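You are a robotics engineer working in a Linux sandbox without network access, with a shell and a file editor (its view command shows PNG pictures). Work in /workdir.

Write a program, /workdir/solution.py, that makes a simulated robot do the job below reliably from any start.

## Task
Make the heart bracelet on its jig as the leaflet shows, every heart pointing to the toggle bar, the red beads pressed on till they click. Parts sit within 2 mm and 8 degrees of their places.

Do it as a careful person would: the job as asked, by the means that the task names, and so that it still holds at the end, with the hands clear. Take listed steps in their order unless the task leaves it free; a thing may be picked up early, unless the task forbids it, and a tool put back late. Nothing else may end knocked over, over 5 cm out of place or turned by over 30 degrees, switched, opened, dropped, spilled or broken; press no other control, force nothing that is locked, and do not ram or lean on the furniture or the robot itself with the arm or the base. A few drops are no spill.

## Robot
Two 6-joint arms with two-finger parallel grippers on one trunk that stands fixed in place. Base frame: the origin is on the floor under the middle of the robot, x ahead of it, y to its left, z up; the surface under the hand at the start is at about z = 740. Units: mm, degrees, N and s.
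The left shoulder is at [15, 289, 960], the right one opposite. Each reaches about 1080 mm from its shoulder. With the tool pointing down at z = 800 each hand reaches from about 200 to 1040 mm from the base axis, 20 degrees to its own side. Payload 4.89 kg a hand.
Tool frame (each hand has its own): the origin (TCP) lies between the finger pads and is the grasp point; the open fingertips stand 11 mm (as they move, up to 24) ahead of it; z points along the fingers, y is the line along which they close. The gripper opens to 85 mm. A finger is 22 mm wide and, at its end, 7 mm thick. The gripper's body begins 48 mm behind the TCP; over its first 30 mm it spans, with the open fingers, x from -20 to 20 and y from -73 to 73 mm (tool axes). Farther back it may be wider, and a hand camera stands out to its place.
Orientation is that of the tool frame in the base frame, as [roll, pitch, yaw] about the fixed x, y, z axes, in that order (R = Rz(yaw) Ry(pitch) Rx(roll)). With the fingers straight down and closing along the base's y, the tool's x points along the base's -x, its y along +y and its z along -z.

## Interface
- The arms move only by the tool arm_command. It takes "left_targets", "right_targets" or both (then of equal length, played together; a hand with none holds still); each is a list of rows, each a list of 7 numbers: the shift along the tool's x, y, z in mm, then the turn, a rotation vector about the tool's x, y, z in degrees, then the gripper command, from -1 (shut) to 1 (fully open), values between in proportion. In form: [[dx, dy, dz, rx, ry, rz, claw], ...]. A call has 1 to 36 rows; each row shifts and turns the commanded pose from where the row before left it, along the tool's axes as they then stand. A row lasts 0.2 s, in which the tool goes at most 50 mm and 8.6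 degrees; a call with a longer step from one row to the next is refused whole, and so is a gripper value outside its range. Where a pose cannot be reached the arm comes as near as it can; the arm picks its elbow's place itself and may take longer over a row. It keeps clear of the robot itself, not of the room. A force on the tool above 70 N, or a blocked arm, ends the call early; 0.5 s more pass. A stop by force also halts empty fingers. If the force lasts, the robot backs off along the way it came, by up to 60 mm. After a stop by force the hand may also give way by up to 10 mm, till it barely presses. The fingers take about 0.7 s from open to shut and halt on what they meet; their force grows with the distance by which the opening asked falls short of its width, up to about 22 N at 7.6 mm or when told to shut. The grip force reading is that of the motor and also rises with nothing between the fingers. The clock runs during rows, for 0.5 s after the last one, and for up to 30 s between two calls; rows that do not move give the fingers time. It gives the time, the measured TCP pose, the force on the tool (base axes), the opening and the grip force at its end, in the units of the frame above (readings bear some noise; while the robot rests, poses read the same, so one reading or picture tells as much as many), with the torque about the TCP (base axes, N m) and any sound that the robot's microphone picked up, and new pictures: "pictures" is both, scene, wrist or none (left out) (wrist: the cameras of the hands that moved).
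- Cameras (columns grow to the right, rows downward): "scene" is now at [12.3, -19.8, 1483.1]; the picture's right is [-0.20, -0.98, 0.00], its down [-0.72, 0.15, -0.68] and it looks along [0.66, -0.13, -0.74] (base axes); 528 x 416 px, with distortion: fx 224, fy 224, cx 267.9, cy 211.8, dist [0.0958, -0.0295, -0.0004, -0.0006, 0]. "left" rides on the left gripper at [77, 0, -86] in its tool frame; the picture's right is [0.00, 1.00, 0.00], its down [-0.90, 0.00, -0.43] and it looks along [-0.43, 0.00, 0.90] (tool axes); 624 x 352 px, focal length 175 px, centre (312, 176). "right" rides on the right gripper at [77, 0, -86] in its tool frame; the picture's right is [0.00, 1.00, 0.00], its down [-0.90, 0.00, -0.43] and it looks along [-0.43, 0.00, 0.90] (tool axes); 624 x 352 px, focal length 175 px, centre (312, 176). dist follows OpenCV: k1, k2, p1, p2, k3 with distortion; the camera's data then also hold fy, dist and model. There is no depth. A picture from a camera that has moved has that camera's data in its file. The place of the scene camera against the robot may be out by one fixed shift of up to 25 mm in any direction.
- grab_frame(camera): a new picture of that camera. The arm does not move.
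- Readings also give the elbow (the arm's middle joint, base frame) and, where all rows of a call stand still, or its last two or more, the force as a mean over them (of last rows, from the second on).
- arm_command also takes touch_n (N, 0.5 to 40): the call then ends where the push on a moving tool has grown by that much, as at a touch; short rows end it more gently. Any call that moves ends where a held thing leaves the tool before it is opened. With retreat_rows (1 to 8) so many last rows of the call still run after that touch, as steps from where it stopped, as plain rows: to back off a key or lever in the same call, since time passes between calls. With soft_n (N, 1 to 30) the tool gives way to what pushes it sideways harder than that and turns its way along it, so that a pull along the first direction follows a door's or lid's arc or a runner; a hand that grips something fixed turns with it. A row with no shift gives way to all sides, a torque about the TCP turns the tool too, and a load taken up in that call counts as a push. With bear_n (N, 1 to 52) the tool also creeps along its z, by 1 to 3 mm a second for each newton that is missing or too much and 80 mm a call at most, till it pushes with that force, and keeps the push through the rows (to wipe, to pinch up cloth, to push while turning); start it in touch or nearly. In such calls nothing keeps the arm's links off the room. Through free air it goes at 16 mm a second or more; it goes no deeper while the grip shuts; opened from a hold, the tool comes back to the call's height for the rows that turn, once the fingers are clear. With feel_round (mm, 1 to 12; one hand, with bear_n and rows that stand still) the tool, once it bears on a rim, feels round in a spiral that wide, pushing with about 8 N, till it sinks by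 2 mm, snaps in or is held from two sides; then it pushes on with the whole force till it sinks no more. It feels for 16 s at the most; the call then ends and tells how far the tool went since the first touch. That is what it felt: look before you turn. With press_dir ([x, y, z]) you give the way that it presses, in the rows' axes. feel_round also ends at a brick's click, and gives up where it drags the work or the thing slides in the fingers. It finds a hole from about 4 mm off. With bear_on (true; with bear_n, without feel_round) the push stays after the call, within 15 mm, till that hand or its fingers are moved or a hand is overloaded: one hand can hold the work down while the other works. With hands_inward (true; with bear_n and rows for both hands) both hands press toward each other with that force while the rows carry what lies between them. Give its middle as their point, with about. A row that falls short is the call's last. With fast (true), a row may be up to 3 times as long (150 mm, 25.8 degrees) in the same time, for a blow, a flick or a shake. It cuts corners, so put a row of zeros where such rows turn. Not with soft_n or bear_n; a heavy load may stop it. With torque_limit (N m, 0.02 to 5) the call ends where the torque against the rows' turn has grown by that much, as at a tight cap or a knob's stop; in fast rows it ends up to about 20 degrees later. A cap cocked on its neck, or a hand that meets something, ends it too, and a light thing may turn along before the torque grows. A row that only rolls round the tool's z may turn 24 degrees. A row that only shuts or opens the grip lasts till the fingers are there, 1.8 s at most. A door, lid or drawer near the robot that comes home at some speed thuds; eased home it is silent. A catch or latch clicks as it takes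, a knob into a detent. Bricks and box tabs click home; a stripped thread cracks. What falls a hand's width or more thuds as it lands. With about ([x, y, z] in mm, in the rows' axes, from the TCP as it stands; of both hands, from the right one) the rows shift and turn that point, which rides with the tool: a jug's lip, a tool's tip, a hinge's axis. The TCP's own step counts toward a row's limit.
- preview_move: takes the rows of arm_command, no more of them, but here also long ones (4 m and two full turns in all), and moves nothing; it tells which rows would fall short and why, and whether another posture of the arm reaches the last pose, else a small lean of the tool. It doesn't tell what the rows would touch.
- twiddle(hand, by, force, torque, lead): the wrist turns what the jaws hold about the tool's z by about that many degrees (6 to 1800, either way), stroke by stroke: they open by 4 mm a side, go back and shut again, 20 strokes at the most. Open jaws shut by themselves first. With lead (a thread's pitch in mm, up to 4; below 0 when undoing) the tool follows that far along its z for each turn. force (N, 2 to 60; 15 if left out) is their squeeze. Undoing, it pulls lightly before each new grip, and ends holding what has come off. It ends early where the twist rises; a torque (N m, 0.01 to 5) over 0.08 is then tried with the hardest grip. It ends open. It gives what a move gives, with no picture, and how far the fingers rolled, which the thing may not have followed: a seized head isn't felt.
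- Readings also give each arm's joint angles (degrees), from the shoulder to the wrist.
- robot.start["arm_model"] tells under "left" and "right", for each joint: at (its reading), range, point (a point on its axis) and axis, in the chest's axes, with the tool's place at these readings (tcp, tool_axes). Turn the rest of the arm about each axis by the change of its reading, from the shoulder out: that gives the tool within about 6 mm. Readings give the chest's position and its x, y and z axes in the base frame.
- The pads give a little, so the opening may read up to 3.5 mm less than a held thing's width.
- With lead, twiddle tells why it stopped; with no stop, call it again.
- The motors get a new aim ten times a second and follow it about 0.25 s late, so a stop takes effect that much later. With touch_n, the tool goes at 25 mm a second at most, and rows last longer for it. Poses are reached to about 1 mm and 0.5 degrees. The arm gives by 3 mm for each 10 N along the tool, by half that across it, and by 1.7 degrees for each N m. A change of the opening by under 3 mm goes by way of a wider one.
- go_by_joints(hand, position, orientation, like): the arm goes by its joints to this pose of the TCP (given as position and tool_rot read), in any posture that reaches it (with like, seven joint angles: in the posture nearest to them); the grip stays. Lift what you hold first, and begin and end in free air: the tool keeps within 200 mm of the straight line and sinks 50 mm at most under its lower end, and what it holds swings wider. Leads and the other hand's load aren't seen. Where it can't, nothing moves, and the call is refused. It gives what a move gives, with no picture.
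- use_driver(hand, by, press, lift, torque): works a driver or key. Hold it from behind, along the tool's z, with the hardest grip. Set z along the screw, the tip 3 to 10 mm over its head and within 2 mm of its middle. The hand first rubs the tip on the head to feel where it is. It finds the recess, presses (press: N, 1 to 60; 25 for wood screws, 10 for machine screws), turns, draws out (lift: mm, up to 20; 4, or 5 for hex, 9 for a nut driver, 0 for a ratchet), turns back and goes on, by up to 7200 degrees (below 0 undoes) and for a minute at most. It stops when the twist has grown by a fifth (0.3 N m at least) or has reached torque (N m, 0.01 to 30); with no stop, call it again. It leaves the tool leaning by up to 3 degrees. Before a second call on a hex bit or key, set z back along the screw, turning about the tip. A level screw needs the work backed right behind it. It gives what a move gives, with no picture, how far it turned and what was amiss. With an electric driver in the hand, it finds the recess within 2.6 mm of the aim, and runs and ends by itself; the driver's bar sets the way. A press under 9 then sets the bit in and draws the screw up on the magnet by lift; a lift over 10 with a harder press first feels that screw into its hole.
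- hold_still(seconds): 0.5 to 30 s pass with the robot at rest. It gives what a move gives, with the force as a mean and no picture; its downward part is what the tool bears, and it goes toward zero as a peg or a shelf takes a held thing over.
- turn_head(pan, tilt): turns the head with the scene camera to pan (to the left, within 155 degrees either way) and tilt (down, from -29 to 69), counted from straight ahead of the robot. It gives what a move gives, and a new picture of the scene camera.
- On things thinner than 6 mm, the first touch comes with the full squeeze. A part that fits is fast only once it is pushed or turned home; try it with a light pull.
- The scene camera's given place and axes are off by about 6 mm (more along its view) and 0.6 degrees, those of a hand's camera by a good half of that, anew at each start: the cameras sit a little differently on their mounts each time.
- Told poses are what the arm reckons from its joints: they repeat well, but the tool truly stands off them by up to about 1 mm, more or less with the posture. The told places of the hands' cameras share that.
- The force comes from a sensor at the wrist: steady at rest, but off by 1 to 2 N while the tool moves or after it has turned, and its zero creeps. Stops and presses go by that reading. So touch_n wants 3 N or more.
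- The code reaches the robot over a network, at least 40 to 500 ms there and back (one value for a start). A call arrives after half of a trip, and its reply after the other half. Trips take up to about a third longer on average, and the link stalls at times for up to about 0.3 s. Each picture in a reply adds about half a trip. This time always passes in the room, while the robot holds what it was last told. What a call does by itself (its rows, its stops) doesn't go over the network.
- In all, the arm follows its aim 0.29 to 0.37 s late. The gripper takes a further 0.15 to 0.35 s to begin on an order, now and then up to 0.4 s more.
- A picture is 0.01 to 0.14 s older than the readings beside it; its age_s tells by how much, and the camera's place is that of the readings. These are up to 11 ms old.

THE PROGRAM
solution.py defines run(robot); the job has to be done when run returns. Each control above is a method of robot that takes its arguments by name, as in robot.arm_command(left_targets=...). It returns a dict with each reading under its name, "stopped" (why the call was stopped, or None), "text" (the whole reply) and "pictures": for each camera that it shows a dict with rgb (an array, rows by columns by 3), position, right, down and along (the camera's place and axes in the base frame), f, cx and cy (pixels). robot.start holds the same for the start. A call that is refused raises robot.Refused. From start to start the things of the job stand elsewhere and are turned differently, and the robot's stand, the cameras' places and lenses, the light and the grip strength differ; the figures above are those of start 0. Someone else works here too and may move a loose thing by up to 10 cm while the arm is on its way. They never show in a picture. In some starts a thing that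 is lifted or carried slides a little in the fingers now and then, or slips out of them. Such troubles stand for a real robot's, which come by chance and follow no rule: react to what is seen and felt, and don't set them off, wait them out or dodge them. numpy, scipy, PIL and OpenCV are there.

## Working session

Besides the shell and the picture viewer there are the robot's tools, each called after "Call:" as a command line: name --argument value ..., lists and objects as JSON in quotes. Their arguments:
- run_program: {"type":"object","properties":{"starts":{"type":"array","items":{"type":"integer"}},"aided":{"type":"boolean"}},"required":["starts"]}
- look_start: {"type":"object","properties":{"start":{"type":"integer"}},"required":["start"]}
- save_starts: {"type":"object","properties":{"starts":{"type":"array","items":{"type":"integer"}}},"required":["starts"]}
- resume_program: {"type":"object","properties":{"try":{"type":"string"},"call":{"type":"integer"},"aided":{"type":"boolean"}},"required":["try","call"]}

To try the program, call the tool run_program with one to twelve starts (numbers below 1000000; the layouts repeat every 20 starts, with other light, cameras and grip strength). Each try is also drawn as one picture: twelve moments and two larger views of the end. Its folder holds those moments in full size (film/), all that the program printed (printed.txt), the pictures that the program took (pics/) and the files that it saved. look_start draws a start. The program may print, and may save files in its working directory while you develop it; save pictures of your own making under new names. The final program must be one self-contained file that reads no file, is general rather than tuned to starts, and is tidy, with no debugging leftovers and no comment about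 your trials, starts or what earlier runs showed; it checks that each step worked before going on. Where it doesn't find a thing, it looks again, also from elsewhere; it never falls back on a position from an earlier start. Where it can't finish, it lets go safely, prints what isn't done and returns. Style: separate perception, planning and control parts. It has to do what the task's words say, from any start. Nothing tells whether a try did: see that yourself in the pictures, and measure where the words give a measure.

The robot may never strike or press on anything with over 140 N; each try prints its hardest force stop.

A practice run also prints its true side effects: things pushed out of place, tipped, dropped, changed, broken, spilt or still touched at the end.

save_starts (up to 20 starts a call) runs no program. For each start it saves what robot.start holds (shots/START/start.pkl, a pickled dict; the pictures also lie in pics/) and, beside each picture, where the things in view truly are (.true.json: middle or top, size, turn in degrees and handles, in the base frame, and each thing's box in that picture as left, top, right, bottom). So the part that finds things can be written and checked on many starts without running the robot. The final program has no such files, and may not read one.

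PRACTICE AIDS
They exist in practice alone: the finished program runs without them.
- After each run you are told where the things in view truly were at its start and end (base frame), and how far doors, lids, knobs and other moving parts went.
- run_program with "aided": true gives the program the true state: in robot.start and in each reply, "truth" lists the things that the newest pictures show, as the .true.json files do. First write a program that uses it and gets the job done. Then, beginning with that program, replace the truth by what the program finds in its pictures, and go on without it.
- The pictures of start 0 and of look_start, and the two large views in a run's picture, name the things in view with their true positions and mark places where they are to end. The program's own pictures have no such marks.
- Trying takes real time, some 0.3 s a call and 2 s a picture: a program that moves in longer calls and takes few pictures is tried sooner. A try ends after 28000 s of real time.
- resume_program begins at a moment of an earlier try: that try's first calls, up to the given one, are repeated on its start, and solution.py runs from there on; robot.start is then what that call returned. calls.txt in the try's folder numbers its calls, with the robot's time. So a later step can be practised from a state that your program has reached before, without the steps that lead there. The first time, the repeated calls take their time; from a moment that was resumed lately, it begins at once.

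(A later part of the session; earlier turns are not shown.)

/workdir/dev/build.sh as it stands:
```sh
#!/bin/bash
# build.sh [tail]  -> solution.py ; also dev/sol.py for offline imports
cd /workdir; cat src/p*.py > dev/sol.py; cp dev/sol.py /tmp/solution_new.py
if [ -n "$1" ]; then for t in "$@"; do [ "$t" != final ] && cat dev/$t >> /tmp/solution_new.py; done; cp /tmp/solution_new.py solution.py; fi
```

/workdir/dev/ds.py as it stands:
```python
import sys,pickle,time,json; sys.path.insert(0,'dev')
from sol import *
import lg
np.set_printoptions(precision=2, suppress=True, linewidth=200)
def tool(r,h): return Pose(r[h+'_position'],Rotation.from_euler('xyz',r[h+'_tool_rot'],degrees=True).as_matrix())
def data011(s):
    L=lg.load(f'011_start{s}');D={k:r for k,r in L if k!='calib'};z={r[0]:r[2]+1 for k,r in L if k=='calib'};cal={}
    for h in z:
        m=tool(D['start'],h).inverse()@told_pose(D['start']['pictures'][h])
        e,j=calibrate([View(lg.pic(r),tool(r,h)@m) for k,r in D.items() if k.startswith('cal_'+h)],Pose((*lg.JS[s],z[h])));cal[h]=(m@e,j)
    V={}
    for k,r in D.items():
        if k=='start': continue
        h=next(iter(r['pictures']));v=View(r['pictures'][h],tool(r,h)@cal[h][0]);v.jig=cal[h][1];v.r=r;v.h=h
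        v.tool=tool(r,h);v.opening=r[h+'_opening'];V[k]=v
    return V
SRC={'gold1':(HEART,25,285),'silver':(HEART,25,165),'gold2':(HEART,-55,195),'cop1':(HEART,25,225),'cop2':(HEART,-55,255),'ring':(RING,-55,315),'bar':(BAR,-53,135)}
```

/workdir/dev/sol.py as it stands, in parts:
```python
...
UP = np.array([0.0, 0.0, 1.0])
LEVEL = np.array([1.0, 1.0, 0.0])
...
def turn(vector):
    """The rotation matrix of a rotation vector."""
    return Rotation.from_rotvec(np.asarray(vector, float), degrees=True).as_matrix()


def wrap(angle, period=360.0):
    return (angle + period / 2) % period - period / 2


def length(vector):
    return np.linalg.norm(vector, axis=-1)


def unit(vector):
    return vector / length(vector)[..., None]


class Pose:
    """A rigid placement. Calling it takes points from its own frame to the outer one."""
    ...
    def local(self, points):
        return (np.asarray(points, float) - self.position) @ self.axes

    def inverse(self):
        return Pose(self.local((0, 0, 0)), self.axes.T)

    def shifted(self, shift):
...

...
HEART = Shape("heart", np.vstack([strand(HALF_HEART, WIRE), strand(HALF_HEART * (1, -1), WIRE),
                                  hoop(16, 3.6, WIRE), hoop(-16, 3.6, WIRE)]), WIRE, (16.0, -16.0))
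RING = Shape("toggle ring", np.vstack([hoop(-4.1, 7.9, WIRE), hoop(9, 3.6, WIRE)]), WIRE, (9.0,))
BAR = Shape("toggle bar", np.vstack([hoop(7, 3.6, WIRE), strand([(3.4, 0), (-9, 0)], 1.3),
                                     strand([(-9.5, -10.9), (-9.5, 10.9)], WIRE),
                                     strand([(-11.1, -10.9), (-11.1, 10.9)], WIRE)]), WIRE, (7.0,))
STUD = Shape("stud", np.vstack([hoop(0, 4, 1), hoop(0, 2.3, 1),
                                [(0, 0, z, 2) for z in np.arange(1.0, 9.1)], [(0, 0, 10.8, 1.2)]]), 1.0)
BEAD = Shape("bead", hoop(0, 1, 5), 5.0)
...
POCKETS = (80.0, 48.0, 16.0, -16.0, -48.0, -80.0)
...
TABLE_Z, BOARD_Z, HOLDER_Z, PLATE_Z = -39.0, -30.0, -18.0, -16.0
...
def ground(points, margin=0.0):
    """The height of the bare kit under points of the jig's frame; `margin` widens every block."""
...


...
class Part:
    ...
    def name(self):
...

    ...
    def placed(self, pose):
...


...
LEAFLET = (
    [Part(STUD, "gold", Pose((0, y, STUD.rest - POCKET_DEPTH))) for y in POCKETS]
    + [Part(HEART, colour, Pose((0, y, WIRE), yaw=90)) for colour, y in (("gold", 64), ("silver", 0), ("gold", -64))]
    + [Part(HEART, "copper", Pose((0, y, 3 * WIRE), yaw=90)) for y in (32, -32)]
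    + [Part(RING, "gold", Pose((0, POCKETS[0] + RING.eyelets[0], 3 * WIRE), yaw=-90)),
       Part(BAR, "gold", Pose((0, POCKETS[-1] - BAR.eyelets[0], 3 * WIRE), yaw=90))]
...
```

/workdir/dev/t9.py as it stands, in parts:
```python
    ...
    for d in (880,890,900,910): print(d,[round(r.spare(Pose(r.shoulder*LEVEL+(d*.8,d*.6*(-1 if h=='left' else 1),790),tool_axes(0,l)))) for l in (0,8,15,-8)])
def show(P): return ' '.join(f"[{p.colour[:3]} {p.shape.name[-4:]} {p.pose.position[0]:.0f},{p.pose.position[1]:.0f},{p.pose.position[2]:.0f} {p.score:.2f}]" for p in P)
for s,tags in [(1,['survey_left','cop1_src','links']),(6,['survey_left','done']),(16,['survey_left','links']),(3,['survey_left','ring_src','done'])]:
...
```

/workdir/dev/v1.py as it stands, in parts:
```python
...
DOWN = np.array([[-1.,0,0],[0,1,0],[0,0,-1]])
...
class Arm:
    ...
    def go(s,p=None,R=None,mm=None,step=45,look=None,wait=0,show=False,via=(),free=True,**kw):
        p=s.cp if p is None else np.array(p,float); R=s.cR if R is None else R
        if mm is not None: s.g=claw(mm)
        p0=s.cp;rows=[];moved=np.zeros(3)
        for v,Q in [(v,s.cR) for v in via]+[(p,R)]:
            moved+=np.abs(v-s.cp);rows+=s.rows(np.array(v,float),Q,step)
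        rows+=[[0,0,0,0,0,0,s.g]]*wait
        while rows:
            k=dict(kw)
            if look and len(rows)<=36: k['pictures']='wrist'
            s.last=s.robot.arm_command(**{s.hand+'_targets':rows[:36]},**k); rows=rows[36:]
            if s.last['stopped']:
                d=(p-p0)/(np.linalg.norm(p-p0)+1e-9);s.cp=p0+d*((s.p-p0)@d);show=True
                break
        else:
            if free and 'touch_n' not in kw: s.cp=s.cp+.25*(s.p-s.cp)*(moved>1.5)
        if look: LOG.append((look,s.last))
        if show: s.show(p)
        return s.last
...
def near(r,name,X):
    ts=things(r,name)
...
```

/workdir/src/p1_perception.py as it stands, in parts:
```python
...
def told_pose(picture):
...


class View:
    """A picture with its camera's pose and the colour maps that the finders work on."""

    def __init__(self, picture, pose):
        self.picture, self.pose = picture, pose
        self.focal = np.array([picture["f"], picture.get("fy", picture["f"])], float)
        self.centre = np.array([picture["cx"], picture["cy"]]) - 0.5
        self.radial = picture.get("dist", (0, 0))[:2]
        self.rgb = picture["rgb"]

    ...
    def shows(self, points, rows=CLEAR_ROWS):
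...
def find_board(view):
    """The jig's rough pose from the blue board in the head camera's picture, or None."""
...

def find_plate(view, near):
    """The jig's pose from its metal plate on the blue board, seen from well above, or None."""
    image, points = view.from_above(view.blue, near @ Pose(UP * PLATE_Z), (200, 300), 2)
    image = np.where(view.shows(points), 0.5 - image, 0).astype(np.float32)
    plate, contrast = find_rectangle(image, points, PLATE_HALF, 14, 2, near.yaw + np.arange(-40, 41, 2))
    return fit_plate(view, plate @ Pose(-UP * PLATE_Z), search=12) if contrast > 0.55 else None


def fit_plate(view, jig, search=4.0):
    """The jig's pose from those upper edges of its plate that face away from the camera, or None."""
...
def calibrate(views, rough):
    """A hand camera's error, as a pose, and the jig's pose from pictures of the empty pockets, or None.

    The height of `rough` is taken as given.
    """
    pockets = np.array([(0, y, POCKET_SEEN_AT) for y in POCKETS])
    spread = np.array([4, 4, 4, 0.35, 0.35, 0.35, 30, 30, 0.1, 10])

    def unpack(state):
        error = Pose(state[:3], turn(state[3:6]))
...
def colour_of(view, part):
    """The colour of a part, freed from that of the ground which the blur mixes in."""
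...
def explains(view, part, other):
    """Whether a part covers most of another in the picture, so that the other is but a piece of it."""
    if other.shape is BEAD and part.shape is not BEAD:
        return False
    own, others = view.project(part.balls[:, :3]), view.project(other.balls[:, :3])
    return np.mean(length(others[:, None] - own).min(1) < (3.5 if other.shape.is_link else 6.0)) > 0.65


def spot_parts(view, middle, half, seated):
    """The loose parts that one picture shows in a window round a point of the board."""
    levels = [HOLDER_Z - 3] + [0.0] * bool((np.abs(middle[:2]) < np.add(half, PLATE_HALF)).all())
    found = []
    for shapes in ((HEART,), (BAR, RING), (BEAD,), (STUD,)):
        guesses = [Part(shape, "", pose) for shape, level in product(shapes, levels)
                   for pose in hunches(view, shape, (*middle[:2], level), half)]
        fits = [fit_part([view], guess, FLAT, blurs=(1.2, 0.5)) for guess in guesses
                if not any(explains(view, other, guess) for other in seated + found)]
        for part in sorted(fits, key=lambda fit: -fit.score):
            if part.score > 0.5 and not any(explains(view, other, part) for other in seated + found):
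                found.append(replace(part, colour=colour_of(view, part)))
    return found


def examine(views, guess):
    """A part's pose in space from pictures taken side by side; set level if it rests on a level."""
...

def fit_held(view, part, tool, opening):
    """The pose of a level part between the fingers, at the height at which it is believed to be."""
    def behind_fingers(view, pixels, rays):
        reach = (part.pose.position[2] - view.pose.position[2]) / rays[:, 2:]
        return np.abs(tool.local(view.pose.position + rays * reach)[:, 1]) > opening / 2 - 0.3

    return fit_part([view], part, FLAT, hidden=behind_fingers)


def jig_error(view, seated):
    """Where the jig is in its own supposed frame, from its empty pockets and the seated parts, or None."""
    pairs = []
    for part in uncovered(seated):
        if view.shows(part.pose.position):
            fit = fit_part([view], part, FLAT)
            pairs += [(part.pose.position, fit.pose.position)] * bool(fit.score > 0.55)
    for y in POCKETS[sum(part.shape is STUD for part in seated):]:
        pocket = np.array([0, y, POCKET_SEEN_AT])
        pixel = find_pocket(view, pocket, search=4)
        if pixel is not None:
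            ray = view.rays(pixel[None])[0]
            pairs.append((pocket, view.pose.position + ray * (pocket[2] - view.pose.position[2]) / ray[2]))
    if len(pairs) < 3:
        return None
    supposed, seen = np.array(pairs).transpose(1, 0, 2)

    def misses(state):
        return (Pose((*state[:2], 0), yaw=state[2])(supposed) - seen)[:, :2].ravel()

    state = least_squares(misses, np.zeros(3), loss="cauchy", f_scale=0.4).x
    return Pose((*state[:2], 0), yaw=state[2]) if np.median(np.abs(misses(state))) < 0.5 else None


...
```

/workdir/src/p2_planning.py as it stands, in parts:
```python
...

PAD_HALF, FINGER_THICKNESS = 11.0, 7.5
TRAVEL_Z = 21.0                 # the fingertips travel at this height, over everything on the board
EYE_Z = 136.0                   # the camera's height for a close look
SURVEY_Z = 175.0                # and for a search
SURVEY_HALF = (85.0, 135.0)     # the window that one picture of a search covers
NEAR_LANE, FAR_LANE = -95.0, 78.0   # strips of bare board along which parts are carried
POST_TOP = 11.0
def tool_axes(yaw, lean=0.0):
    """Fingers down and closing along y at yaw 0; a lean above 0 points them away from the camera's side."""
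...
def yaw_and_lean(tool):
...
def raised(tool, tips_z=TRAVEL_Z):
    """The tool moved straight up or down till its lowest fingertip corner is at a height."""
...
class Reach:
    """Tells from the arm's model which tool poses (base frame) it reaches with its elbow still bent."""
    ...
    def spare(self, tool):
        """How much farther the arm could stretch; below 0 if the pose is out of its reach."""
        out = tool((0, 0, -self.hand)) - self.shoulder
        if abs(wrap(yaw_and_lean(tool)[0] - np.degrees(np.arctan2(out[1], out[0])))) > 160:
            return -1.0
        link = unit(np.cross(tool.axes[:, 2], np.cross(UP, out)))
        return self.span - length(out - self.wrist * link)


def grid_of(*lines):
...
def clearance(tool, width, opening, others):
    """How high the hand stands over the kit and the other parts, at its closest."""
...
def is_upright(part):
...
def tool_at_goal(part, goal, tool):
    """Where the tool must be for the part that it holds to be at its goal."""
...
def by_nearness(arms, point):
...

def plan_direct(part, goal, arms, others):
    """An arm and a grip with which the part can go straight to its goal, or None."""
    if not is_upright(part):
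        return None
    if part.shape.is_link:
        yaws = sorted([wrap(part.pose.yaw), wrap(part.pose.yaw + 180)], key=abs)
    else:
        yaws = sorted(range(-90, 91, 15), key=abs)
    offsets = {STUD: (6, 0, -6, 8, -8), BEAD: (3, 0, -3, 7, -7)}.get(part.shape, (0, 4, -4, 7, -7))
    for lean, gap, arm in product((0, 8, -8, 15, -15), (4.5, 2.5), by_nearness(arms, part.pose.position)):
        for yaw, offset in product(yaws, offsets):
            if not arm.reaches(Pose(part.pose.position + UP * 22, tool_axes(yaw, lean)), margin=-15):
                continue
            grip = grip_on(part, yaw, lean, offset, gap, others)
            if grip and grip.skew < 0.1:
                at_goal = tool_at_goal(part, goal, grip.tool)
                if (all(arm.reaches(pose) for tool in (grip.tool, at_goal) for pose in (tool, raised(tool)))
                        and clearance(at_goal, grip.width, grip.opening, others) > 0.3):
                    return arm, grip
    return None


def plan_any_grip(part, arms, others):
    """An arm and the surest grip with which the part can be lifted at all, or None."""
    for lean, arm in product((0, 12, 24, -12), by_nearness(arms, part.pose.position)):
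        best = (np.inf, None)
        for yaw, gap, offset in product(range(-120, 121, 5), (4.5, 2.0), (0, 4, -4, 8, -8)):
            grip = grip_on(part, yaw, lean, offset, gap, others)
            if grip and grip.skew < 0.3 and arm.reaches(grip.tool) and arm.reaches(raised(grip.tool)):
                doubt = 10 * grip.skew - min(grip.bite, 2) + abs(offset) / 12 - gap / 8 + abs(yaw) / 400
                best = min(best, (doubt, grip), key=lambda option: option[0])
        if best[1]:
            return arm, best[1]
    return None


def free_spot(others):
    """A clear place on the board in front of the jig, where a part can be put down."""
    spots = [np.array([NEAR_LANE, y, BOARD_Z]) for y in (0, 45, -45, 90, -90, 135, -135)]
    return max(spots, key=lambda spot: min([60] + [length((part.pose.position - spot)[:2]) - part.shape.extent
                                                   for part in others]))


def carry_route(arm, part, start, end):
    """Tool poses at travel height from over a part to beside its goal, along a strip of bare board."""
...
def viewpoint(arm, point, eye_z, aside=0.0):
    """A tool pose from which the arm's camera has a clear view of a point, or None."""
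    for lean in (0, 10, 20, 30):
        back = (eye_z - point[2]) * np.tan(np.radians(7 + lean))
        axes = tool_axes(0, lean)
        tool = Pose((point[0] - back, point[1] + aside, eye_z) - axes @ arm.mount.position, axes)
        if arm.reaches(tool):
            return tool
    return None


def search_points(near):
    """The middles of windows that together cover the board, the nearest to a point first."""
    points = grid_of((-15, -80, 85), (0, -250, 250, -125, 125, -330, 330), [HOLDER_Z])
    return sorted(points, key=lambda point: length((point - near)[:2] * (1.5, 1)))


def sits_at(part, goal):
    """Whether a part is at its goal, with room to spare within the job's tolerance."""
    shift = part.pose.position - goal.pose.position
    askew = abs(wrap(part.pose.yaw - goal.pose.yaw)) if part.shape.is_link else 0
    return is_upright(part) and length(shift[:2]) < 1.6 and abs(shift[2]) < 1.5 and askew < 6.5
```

View /workdir/start0/pics/000_scene.png

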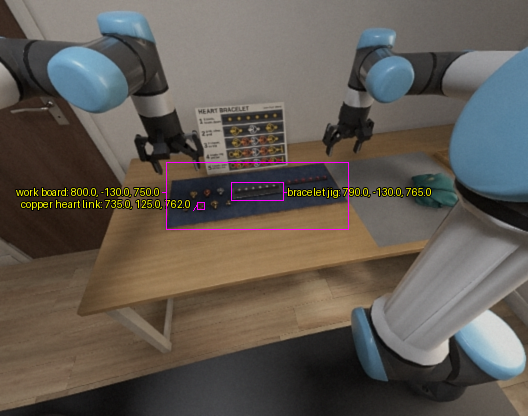

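```bash
cd /workdir; python - <<'E'
import re
p='src/p1_perception.py';s=open(p).read()
s=s.replace('''    if other.shape is BEAD and part.shape is not BEAD:
        return False
''','''    if other.shape is BEAD and part.shape is not BEAD:
        return False
    if part.shape.is_link and other.shape.is_link and length(part.pose.position - other.pose.position) < 11:
        return True
''')
s=s.replace("if part.score > 0.5 and not any(","if part.score > (0.5 if part.shape is HEART else 0.57) and not any(")
open(p,'w').write(s)
p='src/p2_planning.py';s=open(p).read()
s=s.replace("if abs(wrap(yaw_and_lean(tool)[0] - np.degrees(np.arctan2(out[1], out[0])))) > 160:","if abs(yaw_and_lean(tool)[0] - np.degrees(np.arctan2(out[1], out[0]))) > 160:")
s=s.replace('''        if arm.reaches(tool):
            return tool
    return None
''','''        if arm.reaches(tool) and clearance(tool, 0, FULL_OPENING, []) > 10:
            return tool
    return None


def calibration_poses(arm):
    """Tool poses that show the pockets from three sides, drawn in where the arm is too short."""
    inward = unit(arm.jig.local(arm.reach.shoulder) * LEVEL)
    for yaw, ahead in ((0, 60), (0, 0), (90, 0), (90, 50), (-90, 50), (-90, 0)):
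        tool = Pose(turn(UP * yaw) @ (ahead, 0, 43), tool_axes(yaw))
        yield from [pose for pose in (tool.shifted(inward * way) for way in range(0, 90, 10))
                    if arm.reaches(pose, margin=5)][:1]
''')
s=s.replace("PAD_HALF, FINGER_THICKNESS = 11.0, 7.5","PAD_HALF, FINGER_THICKNESS, FULL_OPENING = 11.0, 7.5, 85.0")
s=s.replace('''def free_spot(others):
    """A clear place on the board in front of the jig, where a part can be put down."""
    spots = [np.array([NEAR_LANE, y, BOARD_Z]) for y in (0, 45, -45, 90, -90, 135, -135)]
    return max(spots, key=lambda spot: min([60] + [length((part.pose.position - spot)[:2]) - part.shape.extent
                                                   for part in others]))
''','''def plan_put_down(arm, tool, part, others):
    """The tool pose that sets a held part down on a clear place of the board, in front of the jig."""
    balls = part.balls
    foot = np.r_[part.pose.position[:2], (balls[:, 2] - balls[:, 3]).min()]

    def merit(spot):
        room = [length((other.pose.position - spot)[:2]) - other.shape.extent for other in others]
        return arm.reaches(raised(tool.shifted(spot - foot))), min([55] + room)

    return tool.shifted(max(grid_of([NEAR_LANE], (0, 45, -45, 90, -90), [BOARD_Z]), key=merit) - foot)
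''')
s=s.replace('''    points = grid_of((-15, -80, 85), (0, -250, 250, -125, 125, -330, 330), [HOLDER_Z])
    return sorted(points, key=lambda point: length((point - near)[:2] * (1.5, 1)))
''','''    points = grid_of((-15, -80, 85), (0, -250, 250, -125, 125, -330, 330), [HOLDER_Z])
    return [np.r_[near[:2], HOLDER_Z]] + sorted(points, key=lambda point: length((point - near)[:2] * (1.5, 1)))


def will_do(part, goal):
    """Whether a part is of the kind that a step needs. Only hearts come in several colours."""
    return part.shape is goal.shape and (part.colour == goal.colour or goal.shape is not HEART)


def pins(part):
    """The points at which a part meets the line of a stud."""
    return part.pose([(x, 0, 0) for x in part.shape.eyelets or (0,)])


def drift(part, before):
    """How far the holes of a part are, seen from above, from where they were."""
    return length((pins(part) - pins(before)) * LEVEL).max()


def is_buried(goal, seated):
    """Whether a seated part has another on top of it."""
    return any(length((pins(other)[:, None] - pins(goal)) * LEVEL).min() < 5
               for other in seated if other.pose.position[2] > goal.pose.position[2] + 1)
''')
open(p,'w').write(s)
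E
cat > src/p3_control.py <<'E'

# ======================================================================================
# Control
# ======================================================================================

PARKING = {"left": (480, 520, 1000), "right": (480, -520, 1000)}        # base frame
CRUISE_Z = 200.0                # the TCP's height on the way from and to the parking place
SHUT_TIP = 23.7                 # from the TCP to the shut fingertips as they touch
TOUCH, PRESS = 3.0, 9.0
SLID = 1.0                      # a part that has drifted so far in the fingers is gripped anew
MOST_ATTEMPTS = 14              # at any one step


class Mishap(Exception):
    """A step went wrong in a way that a new attempt may mend."""


class GiveUp(Exception):
    """The job cannot be finished."""


class Arm:
    """One arm with its gripper and camera. It takes and gives poses in the jig's frame."""

    def __init__(self, robot, side):
        self.robot, self.side, self.reading = robot, side, robot.start
        self.reach = Reach(robot.start, side)
        self.jig = Pose()                       # in the base frame, as this arm reckons it
        self.aim = self.measured                # the commanded pose, in the base frame
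        self.mount = self.measured.inverse() @ told_pose(robot.start["pictures"][side])
        self.claw, self.parked, self.heard_click = 1.0, False, False
        self.held = None                        # the part between the fingers, in the tool's frame
        self.chance = np.random.default_rng(0)

    @property
    def measured(self):
        axes = Rotation.from_euler("xyz", self.reading[f"{self.side}_tool_rot"], degrees=True).as_matrix()
        return Pose(self.reading[f"{self.side}_position"], axes)

    @property
    def tool(self):
        return self.jig.inverse() @ self.measured

    @property
    def commanded(self):
        return self.jig.inverse() @ self.aim

    @property
    def opening(self):
        return self.reading[f"{self.side}_opening"]

    def load(self, tool=None):
        """The held part, with the tool where it is or at another pose."""
        return self.held.placed((tool or self.tool) @ self.held.pose)

    def reaches(self, tool, margin=0.0):
        return self.reach.spare(self.jig @ tool) >= margin

    def rows_to(self, goal, step):
        """Rows from the commanded pose to a goal. Each makes up for the rounding of the one before."""
        start = self.commanded
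        way, angles = goal.position - start.position, yaw_and_lean(start)
        swing = yaw_and_lean(goal) - angles
        count = int(max(length(way) / step, length(swing) / 7.5)) + 1
        poses = [Pose(start.position + share * way,
                      tool_axes(*angles + share * swing) @ tool_axes(*angles).T @ start.axes)
                 for share in np.arange(1, count) / count]
        for pose in poses + [goal]:
            change = self.commanded.inverse() @ pose
            row = np.round([*change.position, *Rotation.from_matrix(change.axes).as_rotvec(degrees=True)], 1)
            self.aim = self.aim @ Pose(row[:3], turn(row[3:]))
            yield [*row.tolist(), self.claw]

    def move(self, *goals, opening=None, step=45.0, touch=None, pause=1, picture=False):
        """Go through poses with a pause at each. With `touch`, stop at that force and tell whether it came."""
        if opening is not None:
            self.claw = float(np.clip(2 * opening / FULL_OPENING - 1, -1, 1))
        rows, travelled = [], np.zeros(3)
        for goal in goals or [self.commanded]:
            travelled += np.abs((self.jig @ goal).position - self.aim.position)
            rows += [*self.rows_to(goal, step)] + [[0.0] * 6 + [self.claw]] * pause
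        self.parked, stopped = False, None
        while rows and not stopped:
            options = {f"{self.side}_targets": rows[:36], **({"touch_n": touch} if touch else {})}
            rows = rows[36:]
            try:
                self.reading = self.robot.arm_command(**options, pictures="wrist" if picture and not rows else "none")
                stopped = self.reading["stopped"]
                self.heard_click |= any(sound in self.reading["text"] for sound in ("snap", "click"))
            except self.robot.Refused as refusal:
                stopped = f"refused: {refusal}"
        short = self.measured.position - self.aim.position
        if not stopped and not touch and length(short) > 2.5:
            stopped = "the arm fell short"
        if stopped:
            self.aim = self.measured
        elif not touch:
            self.aim = self.aim.shifted(0.25 * short * (travelled > 1.5))
        if stopped and not (touch and "as much as was asked" in stopped):
            raise Mishap(stopped)
        return bool(stopped)

    def lower(self, height, touch=TOUCH):
        """Go straight down till the TCP is at a height. Tell how far above it a touch stopped the hand."""
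        self.move(self.commanded.shifted(UP * (height - self.tool.position[2])), step=2.0, touch=touch)
        return self.tool.position[2] - height

    def rise(self):
        if raised(self.tool).position[2] > self.tool.position[2] + 1:
            self.move(raised(self.commanded), step=15)

    def travel(self, goal, **options):
        """Go to a pose at or above the travel height, from wherever the hand is."""
        self.rise()
        over = [Pose((*goal.position[:2], CRUISE_Z), goal.axes)] if self.tool.position[2] > CRUISE_Z - 10 else []
        self.move(*filter(self.reaches, over), goal, **options)

    def park(self):
        if not self.parked:
            self.rise()
            here = self.commanded
            above = Pose((here.position[0] - 60, here.position[1], max(CRUISE_Z, here.position[2])), here.axes)
            self.move(above, self.jig.inverse() @ Pose(PARKING[self.side], tool_axes(0)))
            self.parked = True

    def settle(self, goal, tolerance=0.2):
        """Bring the fingertips exactly to their place. Tiny steps don't move the arm, so it goes off and back."""
        tips = (0, 0, SHUT_TIP)
        self.move(goal)
        for _ in range(10):
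            error = ((self.jig @ goal)(tips) - self.measured(tips)) * LEVEL
            off = np.abs(error) > tolerance
            if not off.any():
                return
            place = (self.jig @ goal)(tips) - self.measured.axes @ tips
            again = Pose(np.where(off, place, self.aim.position), self.aim.axes)
            away = again.shifted(-np.sign(error) * off * self.chance.uniform(1.6, 2.6))
            self.move(self.jig.inverse() @ away, self.jig.inverse() @ again, pause=0)
        if length(error) > 1.2:
            raise Mishap("the hand does not come to rest at its place")

    def look(self, goal=None, **options):
        """A picture from where the hand is, or from another pose."""
        if goal:
            self.travel(goal, picture=True, **options)
        else:
            self.move(picture=True, pause=0, **options)
        return View(self.reading["pictures"][self.side], self.tool @ self.mount)

    def release(self, opening):
        self.held = None
        self.move(opening=opening, pause=2)
        self.rise()


class Job:
    """What is known of the parts, and the steps that bring them onto the jig."""

    def __init__(self, robot):
        self.robot = robot
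        self.arms = [Arm(robot, "left"), Arm(robot, "right")]
        self.arm = None                         # the one at work; the other is parked
        self.loose, self.seated = [], []
        self.lost = None                        # a part that is not where it was last known to be

    # ---- finding the jig ----

    def use(self, arm):
        for other in self.arms:
            if other is not arm:
                other.park()
        self.arm = arm
        return arm

    def sight_board(self):
        picture = self.robot.start["pictures"]["scene"]
        board = find_board(View(picture, told_pose(picture)))
        for pan in (0, 30, -30):
            if board is None:
                for arm in self.arms:
                    arm.park()
                picture = self.robot.turn_head(pan=pan, tilt=45)["pictures"]["scene"]
                board = find_board(View(picture, told_pose(picture)))
        if board is None:
            raise GiveUp("the work board is not in sight")
        return board

    def sight_plate(self, arm):
        """The jig's pose in its supposed frame, looked for from several places."""
        for x, y in ((0, 0), (-60, 0), (-30, 90), (-30, -90)):
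            tool = viewpoint(arm, (x, y, PLATE_Z), SURVEY_Z + 45)
            plate = tool and find_plate(self.use(arm).look(tool), Pose())
            if plate:
                return plate
        raise GiveUp("the jig is not in sight")

    def register(self, arm):
        """Find the jig exactly, as this arm reckons it, and the true place of the arm's camera."""
        arm.jig = arm.jig @ self.sight_plate(arm)
        views = [arm.look(tool, opening=FULL_OPENING) for tool in calibration_poses(arm)]
        first = calibrate(views, Pose())
        if first is None:
            raise Mishap("the pockets of the jig were not seen clearly")
        between_pockets = first[1]((0, 64 * np.sign(arm.reach.shoulder[1]), 0))
        arm.travel(raised(Pose(between_pockets, tool_axes(0))), opening=0)
        rail = arm.lower(SHUT_TIP - 10) - 10
        arm.rise()
        second = calibrate(views, Pose(UP * rail))
        if second is None or rail < -9:
            raise Mishap("the rail of the jig was not where it was seen")
        arm.mount, arm.jig = arm.mount @ second[0], arm.jig @ second[1]

    def set_up(self):
        jig = self.sight_board()
        for arm, side in zip(self.arms, (1, -1)):
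            for other in self.arms[self.arms.index(arm):]:
                other.jig = jig
            for _ in range(4):
                try:
                    self.register(arm)
                    self.survey(np.array([-15, 235 * side, HOLDER_Z]), [arm])
                    break
                except Mishap as mishap:
                    print(f"Setting up the {arm.side} arm again: {mishap}")
            else:
                raise GiveUp("the jig could not be measured")
            jig = arm.jig

    def check_jig(self):
        """Follow the jig if it has been moved, and take note of parts that are no longer seated on it."""
        arm = self.arm
        plate = self.sight_plate(arm)
        moved = length(plate([(0, y, 0) for y in POCKETS]) - [(0, y, 0) for y in POCKETS]).max() > 3
        for other in self.arms * moved:
            other.jig = other.jig @ plate
        error = jig_error(arm.look(viewpoint(arm, np.zeros(3), EYE_Z)), self.seated)
        if error and (moved or length(error.position) + abs(error.yaw) > 1.2):
            for other in self.arms:
                other.jig = other.jig @ error
        for goal in [goal for goal in self.seated if goal.shape is not BEAD and not is_buried(goal, self.seated)]:
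            if not (self.is_seated(goal) or self.is_seated(goal, baseline=25)):
                self.seated.remove(goal)
                self.loose.append(goal.placed(goal.pose))

    # ---- finding the parts ----

    def views_of(self, point, eye_z, asides, arms=None):
        """Pictures of a point from side by side, by the arm at work or else the nearest that reaches."""
        arms = arms or by_nearness(self.arms, point)
        if self.arm in arms and self.arm.reaches(Pose(point + (60, 0, 50), tool_axes(0))):
            arms = [self.arm] + arms
        for arm in arms:
            tools = [viewpoint(arm, point, eye_z, aside) for aside in asides]
            if all(tools):
                tools.sort(key=lambda tool: length(tool.position - arm.tool.position))
                return [self.use(arm).look(tool) for tool in tools]
        return []

    def take_stock(self, view, point, half):
        """Bring the list of loose parts up to date in a window. Returns those that were not known there."""
        known, found = self.loose, spot_parts(view, point, half, self.seated)

        def same(part, other):
            return part.shape is other.shape and length((part.pose.position - other.pose.position)[:2]) < 8

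        self.loose = found + [part for part in known if not any(same(part, other) for other in found)]
        return [part for part in found if not any(same(part, other) for other in known)]

    def survey(self, point, arms=None):
        views = self.views_of(point, SURVEY_Z, [0], arms)
        return self.take_stock(views[0], point, SURVEY_HALF) if views else []

    def inspect(self, guess, baseline=40):
        """A part as a close look shows it, or None if it is not there."""
        views = self.views_of(guess.pose.position, EYE_Z, (-baseline, baseline))
        part = views and examine(views, guess)
        if not part or part.score < (0.45 if part.shape.is_link else 0.65):
            return None
        return replace(part, colour=colour_of(views[-1], part))

    def is_seated(self, goal, baseline=40):
        part = self.inspect(goal, baseline)
        return bool(part) and sits_at(part, goal)

    def candidates(self, goal):
        """Parts that may do for a step: a lost one, then known ones, then whatever a search shows."""
        def known():
            return sorted((part for part in self.loose if will_do(part, goal)), key=lambda part: (
                abs(ground(part.pose.position) - HOLDER_Z) < 1,
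                -length(self.arms[1].jig(part.pose.position) - self.arms[1].reach.shoulder)))

        lost, self.lost = self.lost, None
        for point in search_points(lost.pose.position) if lost else ():
            yield from [part for part in self.survey(point) if part.shape is lost.shape]
        last = goal
        for last in known():
            yield last
        for point in search_points(last.pose.position):
            self.survey(point)
            yield from known()
        self.check_jig()

    def locate(self, goal):
        for guess in self.candidates(goal):
            part = self.inspect(guess)
            self.loose = [other for other in self.loose if other is not guess] + [part] * bool(part)
            if part and will_do(part, goal):
                return part
        raise Mishap(f"no {goal.name} was found")

    # ---- handling the parts ----

    def others(self, part=None):
        return [other for other in self.loose + self.seated if other is not part]

    def pick_up(self, arm, part, grip):
        self.use(arm).travel(raised(grip.tool), opening=grip.opening)
        arm.settle(raised(grip.tool, ground(part.pose.position, margin=30) + 16), tolerance=0.35)
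        spare = 3.0 * grip.on_floor
        if arm.lower(grip.tool.position[2] - spare) - spare > 1.5:
            raise Mishap(f"the fingers met something on their way to the {part.name}")
        arm.move(opening=0, pause=2)
        if abs(arm.opening - grip.width) > (2.5 if is_upright(part) else max(2.5, grip.width / 3)):
            arm.release(grip.opening)
            raise Mishap(f"the fingers missed the {part.name}")
        self.loose.remove(part)
        closing = arm.tool.axes[:, 1]
        part = part.placed(part.pose.shifted(closing * (closing @ (arm.tool.position - grip.tool.position))))
        if is_upright(part):
            part = fit_held(arm.look(), part, arm.tool, arm.opening)
        arm.held = part.placed(arm.tool.inverse() @ part.pose)
        arm.rise()

    def holds_true(self, view):
        """Whether the held part still is where it was gripped."""
        arm = self.arm
        seen = fit_held(view, arm.load(), arm.tool, arm.opening)
        return seen.score > 0.4 and drift(seen, arm.load()) < SLID

    def put_down(self):
        arm = self.arm
        arm.rise()
        tool = plan_put_down(arm, arm.commanded, arm.load(arm.commanded), self.others())
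        arm.move(raised(Pose((NEAR_LANE, *arm.tool.position[1:]), tool.axes)), raised(tool), step=25)
        arm.lower(tool.position[2] - 6)
        part = arm.load()
        arm.release(arm.opening + 12)
        self.loose.append(part.placed(Pose((*part.pose.position[:2], BOARD_Z + part.shape.rest), yaw=part.pose.yaw)))

    def carry(self, goal, grip):
        """Bring the held part to just above its goal. Returns the tool's goal, or None if the part has slid."""
        arm = self.arm
        tool = tool_at_goal(arm.load(grip.tool), goal, grip.tool)
        arm.move(*carry_route(arm, goal, grip.tool, tool)[1:], step=25)
        if not self.holds_true(arm.look()):
            return None
        arm.move(raised(tool), step=25)
        underside = 4.0 if goal.shape is STUD else POST_TOP + 2
        arm.settle(tool.shifted(UP * (underside + goal.shape.rest - goal.pose.position[2])))
        view = arm.look()
        plate = fit_plate(view, Pose(), search=8)
        if plate and length(plate(goal.pose.position) - goal.pose.position) > 3.5:
            raise Mishap("the jig has moved")
        return tool if self.holds_true(view) else None

    def seat(self, goal, tool, grip):
        arm, height = self.arm, tool.position[2]
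        arm.heard_click = False
        if goal.shape is STUD:
            arm.lower(height - 2)
        elif goal.shape is BEAD:
            if arm.lower(height - 3, PRESS) > 7 and not arm.heard_click:
                raise Mishap("the bead did not go onto its stud")
        elif arm.lower(height + 0.4) > 1.5 or not self.holds_true(arm.look()):
            raise Mishap(f"the {goal.name} did not go over its studs")
        arm.release(grip.opening)

    def press_bead(self, goal):
        """Press on a bead with the shut fingers. Tell whether it clicked or went all the way down."""
        top = goal.pose.position + UP * BEAD.rest
        arm = next(arm for arm in by_nearness(self.arms, top) if arm.reaches(raised(Pose(top, tool_axes(0)))))
        self.use(arm).travel(raised(Pose(top, tool_axes(0)), TRAVEL_Z + 6), opening=0)
        arm.heard_click = False
        arm.lower(top[2] + SHUT_TIP - 8, 2 * PRESS)
        home = arm.heard_click or abs(arm.tool.position[2] - SHUT_TIP - top[2]) < 1
        arm.rise()
        return home

    def attempt(self, goal):
        """One try at a step. It ends with the part seated, or put where it is easier to grip."""
        part = self.locate(goal)
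        if not sits_at(part, goal):
            direct = plan_direct(part, goal, self.arms, self.others(part))
            arm, grip = direct or plan_any_grip(part, self.arms, self.others(part)) or (None, None)
            if arm is None:
                raise Mishap(f"the {part.name} lies where it cannot be gripped")
            self.pick_up(arm, part, grip)
            tool = direct and self.carry(goal, grip)
            if not tool:
                return self.put_down()
            self.seat(goal, tool, grip)
            if goal.shape is BEAD and arm.heard_click:
                return self.seated.append(goal)
            part = self.inspect(goal)
            self.loose, self.lost = self.loose + [part] * bool(part), None if part else goal
            if not part or not sits_at(part, goal):
                raise Mishap(f"the {goal.name} does not sit right")
        if goal.shape is BEAD and not self.press_bead(goal):
            raise Mishap("the bead did not click")
        self.loose.remove(part)
        self.seated.append(goal)

    def free_hand(self):
        """Put down what the working hand holds, or note where it was lost."""
        arm = self.arm
        if arm and arm.held and arm.opening < 1.5:
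            self.lost, arm.held = arm.load(), None
        if arm and arm.held:
            self.put_down()

    def assemble(self):
        attempts, upset = dict.fromkeys(LEAFLET, 0), False
        while self.missing():
            goal = self.missing()[0]
            attempts[goal] += 1
            if attempts[goal] > MOST_ATTEMPTS:
                raise GiveUp(f"the {goal.name} could not be seated")
            try:
                if upset:
                    self.free_hand()
                    self.check_jig()
                    upset = False
                else:
                    self.attempt(goal)
            except Mishap as mishap:
                print(f"Trying again: {mishap}")
                upset = True
                if "left the tool" in str(mishap) and self.arm.held:
                    self.lost, self.arm.held = self.arm.load(), None

    def missing(self):
        return [goal for goal in LEAFLET if goal not in self.seated]

    def withdraw(self):
        for step in [self.free_hand] + [arm.park for arm in self.arms]:
            try:
                step()
            except Mishap as mishap:
                print(f"While withdrawing: {mishap}")


def run(robot):
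    job = Job(robot)
    try:
        job.set_up()
        job.assemble()
        print("The bracelet is done.")
    except (GiveUp, Mishap) as trouble:
        print(f"Stopped: {trouble}. Not on the jig: {', '.join(goal.name for goal in job.missing())}.")
    job.withdraw()
E
cat > dev/tail_log.py <<'E'


# ---------------- development logging ----------------
import pickle, os, time, traceback
np.set_printoptions(precision=2, suppress=True, linewidth=200)
LOG = []
def ps(p):
    return 'None' if not p else f"[{p.name} {p.pose.position[0]:.1f},{p.pose.position[1]:.1f},{p.pose.position[2]:.1f} yaw {p.pose.yaw:.1f} tilt {p.pose.tilt:.0f} s{p.score:.2f}]"
def truth_near(arm, part):
    key = {HEART: 'heart link', RING: 'ring', BAR: 'bar', STUD: 'stud', BEAD: 'bead'}[part.shape]
    ts = [t for t in arm.reading.get('truth', []) if key in t['name']]
    if not ts: return ''
    t = min(ts, key=lambda t: length(arm.jig.local(t['centre']) - part.pose.position))
    return f"truth {arm.jig.local(t['centre']).round(1)} yaw {t['yaw']} tilt {t['tilt']}"
JOB = []
def say(*a):
    j = JOB[0]; t = max(a_.reading['time'] for a_ in j.arms)
    print(f"t={t:.0f} c={NCALL[0]} {j.arm.side[0] if j.arm else '-'} v{len(LOG) - 1}", *a, flush=True)
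NCALL = [0]
def hook(owner, name, after):
    old = getattr(owner, name) if isinstance(owner, type) else owner[name]
    def new(*a, **k):
        t = time.process_time(); r = old(*a, **k); after(r, time.process_time() - t, *a, **k); return r
    setattr(owner, name, new) if isinstance(owner, type) else owner.__setitem__(name, new)
def on_look(v, dt, arm, *a, **k):
    j = JOB[0]
    pic = dict(v.picture); pic['rgb'] = cv2.imencode('.png', pic['rgb'])[1]
    LOG.append(dict(picture=pic, pose=(v.pose.position, v.pose.axes), tool=(arm.tool.position, arm.tool.axes), jig=(arm.jig.position, arm.jig.axes),
                    side=arm.side, opening=arm.opening, truth=arm.reading.get('truth'), seated=[LEAFLET.index(g) for g in j.seated], time=arm.reading['time']))
hook(Arm, 'look', on_look)
G = globals()
hook(Job, '__init__', lambda r, dt, j, *a: JOB.append(j))
hook(Job, 'register', lambda r, dt, j, arm: say('register', arm.jig.position, f'{arm.jig.yaw:.2f} {arm.jig.tilt:.2f} cpu {dt:.1f}'))
hook(G, 'spot_parts', lambda r, dt, v, m, *a: say('spot', np.round(m[:2]), f'cpu {dt:.1f}', ' '.join(f"[{p.colour[:3]} {p.shape.name[-4:]} {p.pose.position[0]:.0f},{p.pose.position[1]:.0f},{p.pose.position[2]:.0f} {p.score:.2f}]" for p in r)))
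hook(G, 'examine', lambda r, dt, vs, g: say('examine', ps(g), '->', ps(r), truth_near(JOB[0].arm, r), f'cpu {dt:.1f}'))
hook(G, 'fit_held', lambda r, dt, v, p, *a: say(f'  held drift {drift(r, p):.2f} d={(r.pose.position - p.pose.position)[:2]} dyaw {wrap(r.pose.yaw - p.pose.yaw):.1f} s{r.score:.2f} at {p.pose.position.round(1)} o={JOB[0].arm.opening}', truth_near(JOB[0].arm, r)))
hook(G, 'jig_error', lambda r, dt, *a: say('jig_error', r and (r.position, round(r.yaw, 2))))
hook(G, 'find_plate', lambda r, dt, *a: say('find_plate', r and (r.position, round(r.yaw, 2))))
def on_plan(name):
    return lambda r, dt, *a: say(name, r and f"{r[0].side} {r[1].tool.position} {yaw_and_lean(r[1].tool).round()} w{r[1].width:.1f} o{r[1].opening:.1f} bite {r[1].bite:.1f} floor {r[1].on_floor}", f'cpu {dt:.1f}')
hook(G, 'plan_direct', on_plan('plan_direct')); hook(G, 'plan_any_grip', on_plan('plan_any_grip'))
hook(Arm, 'lower', lambda r, dt, arm, h, *a, **k: say(f'  lower to {h:.1f} left {r:.2f} stop={bool(arm.reading["stopped"])} xy {arm.load().pose.position if arm.held else arm.tool.position} F {arm.reading[arm.side + "_force"]} click {arm.heard_click}'))
hook(Job, 'put_down', lambda r, dt, j: say('PUT DOWN', ps(j.loose[-1])))
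hook(Job, 'press_bead', lambda r, dt, j, g: say('PRESS', r))
class Counting:
    def __init__(s, robot): s._r = robot
    def __getattr__(s, n):
        v = getattr(s._r, n)
        if n in ('arm_command', 'turn_head', 'grab_frame', 'hold_still', 'go_by_joints'):
            def f(**k):
                r = v(**k); NCALL[0] += 1
                for l in r['text'].split('\n'):
                    if l.startswith('heard') and 'snap' not in l: print('   ', l)
                return r
            return f
        return v
_run = run
def run(robot):
    try: _run(Counting(robot))
    except Exception: traceback.print_exc(file=__import__('sys').stdout)
    finally:
        pickle.dump(LOG, open('log.pkl', 'wb')); print('.' * 1500); say('END cpu', round(time.process_time()), 'seated', len(JOB[0].seated))
E
dev/build.sh tail_log.py; python -c "
import sys;sys.path.insert(0,'.');import solution"; cd dev; python - <<'E'
import os;os.chdir('..')
import sys;sys.path.insert(0,'dev')
from ds import *
# offline check of planning and examine
st=pickle.load(open('shots/0/start.pkl','rb'))
class R: start=st
for J in [(790,-130),(790,70),(640,70),(640,-80)]:
    arms=[Arm(R,'left'),Arm(R,'right')]
    for a in arms: a.jig=Pose((*J,779))
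    loose=[Part(STUD,'gold',Pose((-55,-160-36*k,-19))) for k in range(6)]+[Part(HEART,c,Pose((x,y,-16.9),yaw=0)) for c,x,y in [('gold',25,285),('silver',25,165),('gold',-55,195),('copper',25,225),('copper',-55,255)]]+[Part(RING,'gold',Pose((-55,315,-16.9),yaw=180)),Part(BAR,'gold',Pose((-53,135,-16.9),yaw=180))]+[Part(BEAD,'red',Pose((25,-160-36*k,-13))) for k in range(6)]
    print(J,[len(list(calibration_poses(a))) for a in arms])
    for i,g in enumerate(LEAFLET):
        t=time.time();r=plan_direct(loose[i],g,arms,loose[i+1:]+LEAFLET[:i])
        print('  ',g.name,r and (r[0].side,r[1].tool.position,yaw_and_lean(r[1].tool).round(),round(r[1].width,1),round(r[1].bite,1),r[1].on_floor),'%.1f'%(time.time()-t))
E
```

```text
(790, -130) [6, 6]
   gold stud ('right', array([ -49.  , -160.  ,    9.19]), array([-0.,  0.]), np.float64(4.0), np.float64(3.7), np.False_) 0.0
   gold stud ('right', array([ -49.  , -196.  ,    9.19]), array([-0.,  0.]), np.float64(4.0), np.float64(3.7), np.False_) 0.0
   gold stud ('right', array([ -49.  , -232.  ,    9.19]), array([-0.,  0.]), np.float64(4.0), np.float64(3.7), np.False_) 0.0
   gold stud ('right', array([ -49.  , -268.  ,    9.19]), array([-0.,  0.]), np.float64(4.0), np.float64(3.7), np.False_) 0.0
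   gold stud ('right', array([ -49.  , -304.  ,    9.19]), array([-0.,  0.]), np.float64(4.0), np.float64(3.7), np.False_) 0.0
   gold stud ('right', array([ -49.  , -340.  ,    9.19]), array([-0.,  0.]), np.float64(4.0), np.float64(3.7), np.False_) 0.0
   gold heart ('left', array([ 31.19, 285.  ,   4.19]), array([-0.,  0.]), np.float64(29.0), np.float64(2.2), np.False_) 0.0
   silver heart ('right', array([ 31.19, 165.  ,   4.19]), array([-0.,  0.]), np.float64(29.0), np.float64(2.2), np.False_) 0.0
   gold heart ('right', array([-48.81, 195.  ,   4.19]), array([-0.,  0.]), np.float64(29.0), np.float64(2.2), np.False_) 0.0
   copper heart ('left', array([ 31.19, 225.  ,   4.19]), array([-0.,  0.]), np.float64(29.0), np.float64(2.2), np.False_) 0.0
   copper heart ('right', array([-48.81, 255.  ,   4.19]), array([-0.,  0.]), np.float64(29.0), np.float64(2.2), np.False_) 0.0
   gold toggle ring ('left', array([-50.9 , 315.  ,   4.79]), array([-0.,  0.]), np.float64(18.0), np.float64(2.2), np.False_) 0.0
   gold toggle bar ('right', array([-49.7 , 135.  ,   4.53]), array([-0.,  0.]), np.float64(24.0), np.float64(2.2), np.False_) 0.0
   red bead ('right', array([  28. , -160. ,    8.8]), array([-0.,  0.]), np.float64(12.0), np.float64(2.2), np.False_) 0.0
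   red bead ('right', array([  28. , -196. ,    8.8]), array([-0.,  0.]), np.float64(12.0), np.float64(2.2), np.False_) 0.0
   red bead ('right', array([  28. , -232. ,    8.8]), array([-0.,  0.]), np.float64(12.0), np.float64(2.2), np.False_) 0.0
   red bead ('right', array([  28. , -268. ,    8.8]), array([-0.,  0.]), np.float64(12.0), np.float64(2.2), np.False_) 0.0
   red bead ('right', array([  28. , -304. ,    8.8]), array([-0.,  0.]), np.float64(12.0), np.float64(2.2), np.False_) 0.0
   red bead ('right', array([  28. , -340. ,    8.8]), array([-0.,  0.]), np.float64(12.0), np.float64(2.2), np.False_) 0.0
(790, 70) [6, 6]
   gold stud ('left', array([ -49.  , -160.  ,    9.19]), array([-0.,  0.]), np.float64(4.0), np.float64(3.7), np.False_) 0.1
   gold stud ('left', array([ -49.  , -196.  ,    9.19]), array([-0.,  0.]), np.float64(4.0), np.float64(3.7), np.False_) 0.1
   gold stud ('right', array([ -49.  , -232.  ,    9.19]), array([-0.,  0.]), np.float64(4.0), np.float64(3.7), np.False_) 0.0
   gold stud ('right', array([ -49.  , -268.  ,    9.19]), array([-0.,  0.]), np.float64(4.0), np.float64(3.7), np.False_) 0.0
   gold stud ('right', array([ -49.  , -304.  ,    9.19]), array([-0.,  0.]), np.float64(4.0), np.float64(3.7), np.False_) 0.0
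   gold stud ('right', array([ -49.  , -340.  ,    9.19]), array([-0.,  0.]), np.float64(4.0), np.float64(3.7), np.False_) 0.0
   gold heart ('left', array([ 31.19, 285.  ,   4.19]), array([-0.,  0.]), np.float64(29.0), np.float64(2.2), np.False_) 0.0
   silver heart ('left', array([ 31.19, 165.  ,   4.19]), array([-0.,  0.]), np.float64(29.0), np.float64(2.2), np.False_) 0.0
   gold heart ('left', array([-48.81, 195.  ,   4.19]), array([-0.,  0.]), np.float64(29.0), np.float64(2.2), np.False_) 0.0
   copper heart ('left', array([ 31.19, 225.  ,   4.19]), array([-0.,  0.]), np.float64(29.0), np.float64(2.2), np.False_) 0.0
   copper heart ('left', array([-48.81, 255.  ,   4.19]), array([-0.,  0.]), np.float64(29.0), np.float64(2.2), np.False_) 0.0
   gold toggle ring ('left', array([-50.9 , 315.  ,   4.79]), array([-0.,  0.]), np.float64(18.0), np.float64(2.2), np.False_) 0.0
   gold toggle bar ('left', array([-49.7 , 135.  ,   4.53]), array([-0.,  0.]), np.float64(24.0), np.float64(2.2), np.False_) 0.0
   red bead ('right', array([  15.03, -160.  ,    7.61]), array([-0.,  8.]), np.float64(12.0), np.float64(2.2), np.False_) 0.2
   red bead ('right', array([  24.94, -196.  ,    9.  ]), array([-0.,  8.]), np.float64(12.0), np.float64(2.2), np.False_) 0.1
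   red bead ('right', array([  28. , -232. ,    8.8]), array([-0.,  0.]), np.float64(12.0), np.float64(2.2), np.False_) 0.0
   red bead ('right', array([  28. , -268. ,    8.8]), array([-0.,  0.]), np.float64(12.0), np.float64(2.2), np.False_) 0.0
   red bead ('right', array([  28. , -304. ,    8.8]), array([-0.,  0.]), np.float64(12.0), np.float64(2.2), np.False_) 0.0
   red bead ('right', array([  28. , -340. ,    8.8]), array([-0.,  0.]), np.float64(12.0), np.float64(2.2), np.False_) 0.0
(640, 70) [6, 6]
   gold stud ('right', array([ -49.  , -160.  ,    9.19]), array([-0.,  0.]), np.float64(4.0), np.float64(3.7), np.False_) 0.0
   gold stud ('right', array([ -49.  , -196.  ,    9.19]), array([-0.,  0.]), np.float64(4.0), np.float64(3.7), np.False_) 0.0
   gold stud ('right', array([ -49.  , -232.  ,    9.19]), array([-0.,  0.]), np.float64(4.0), np.float64(3.7), np.False_) 0.0
   gold stud ('right', array([ -49.  , -268.  ,    9.19]), array([-0.,  0.]), np.float64(4.0), np.float64(3.7), np.False_) 0.0
   gold stud ('right', array([ -49.  , -304.  ,    9.19]), array([-0.,  0.]), np.float64(4.0), np.float64(3.7), np.False_) 0.0
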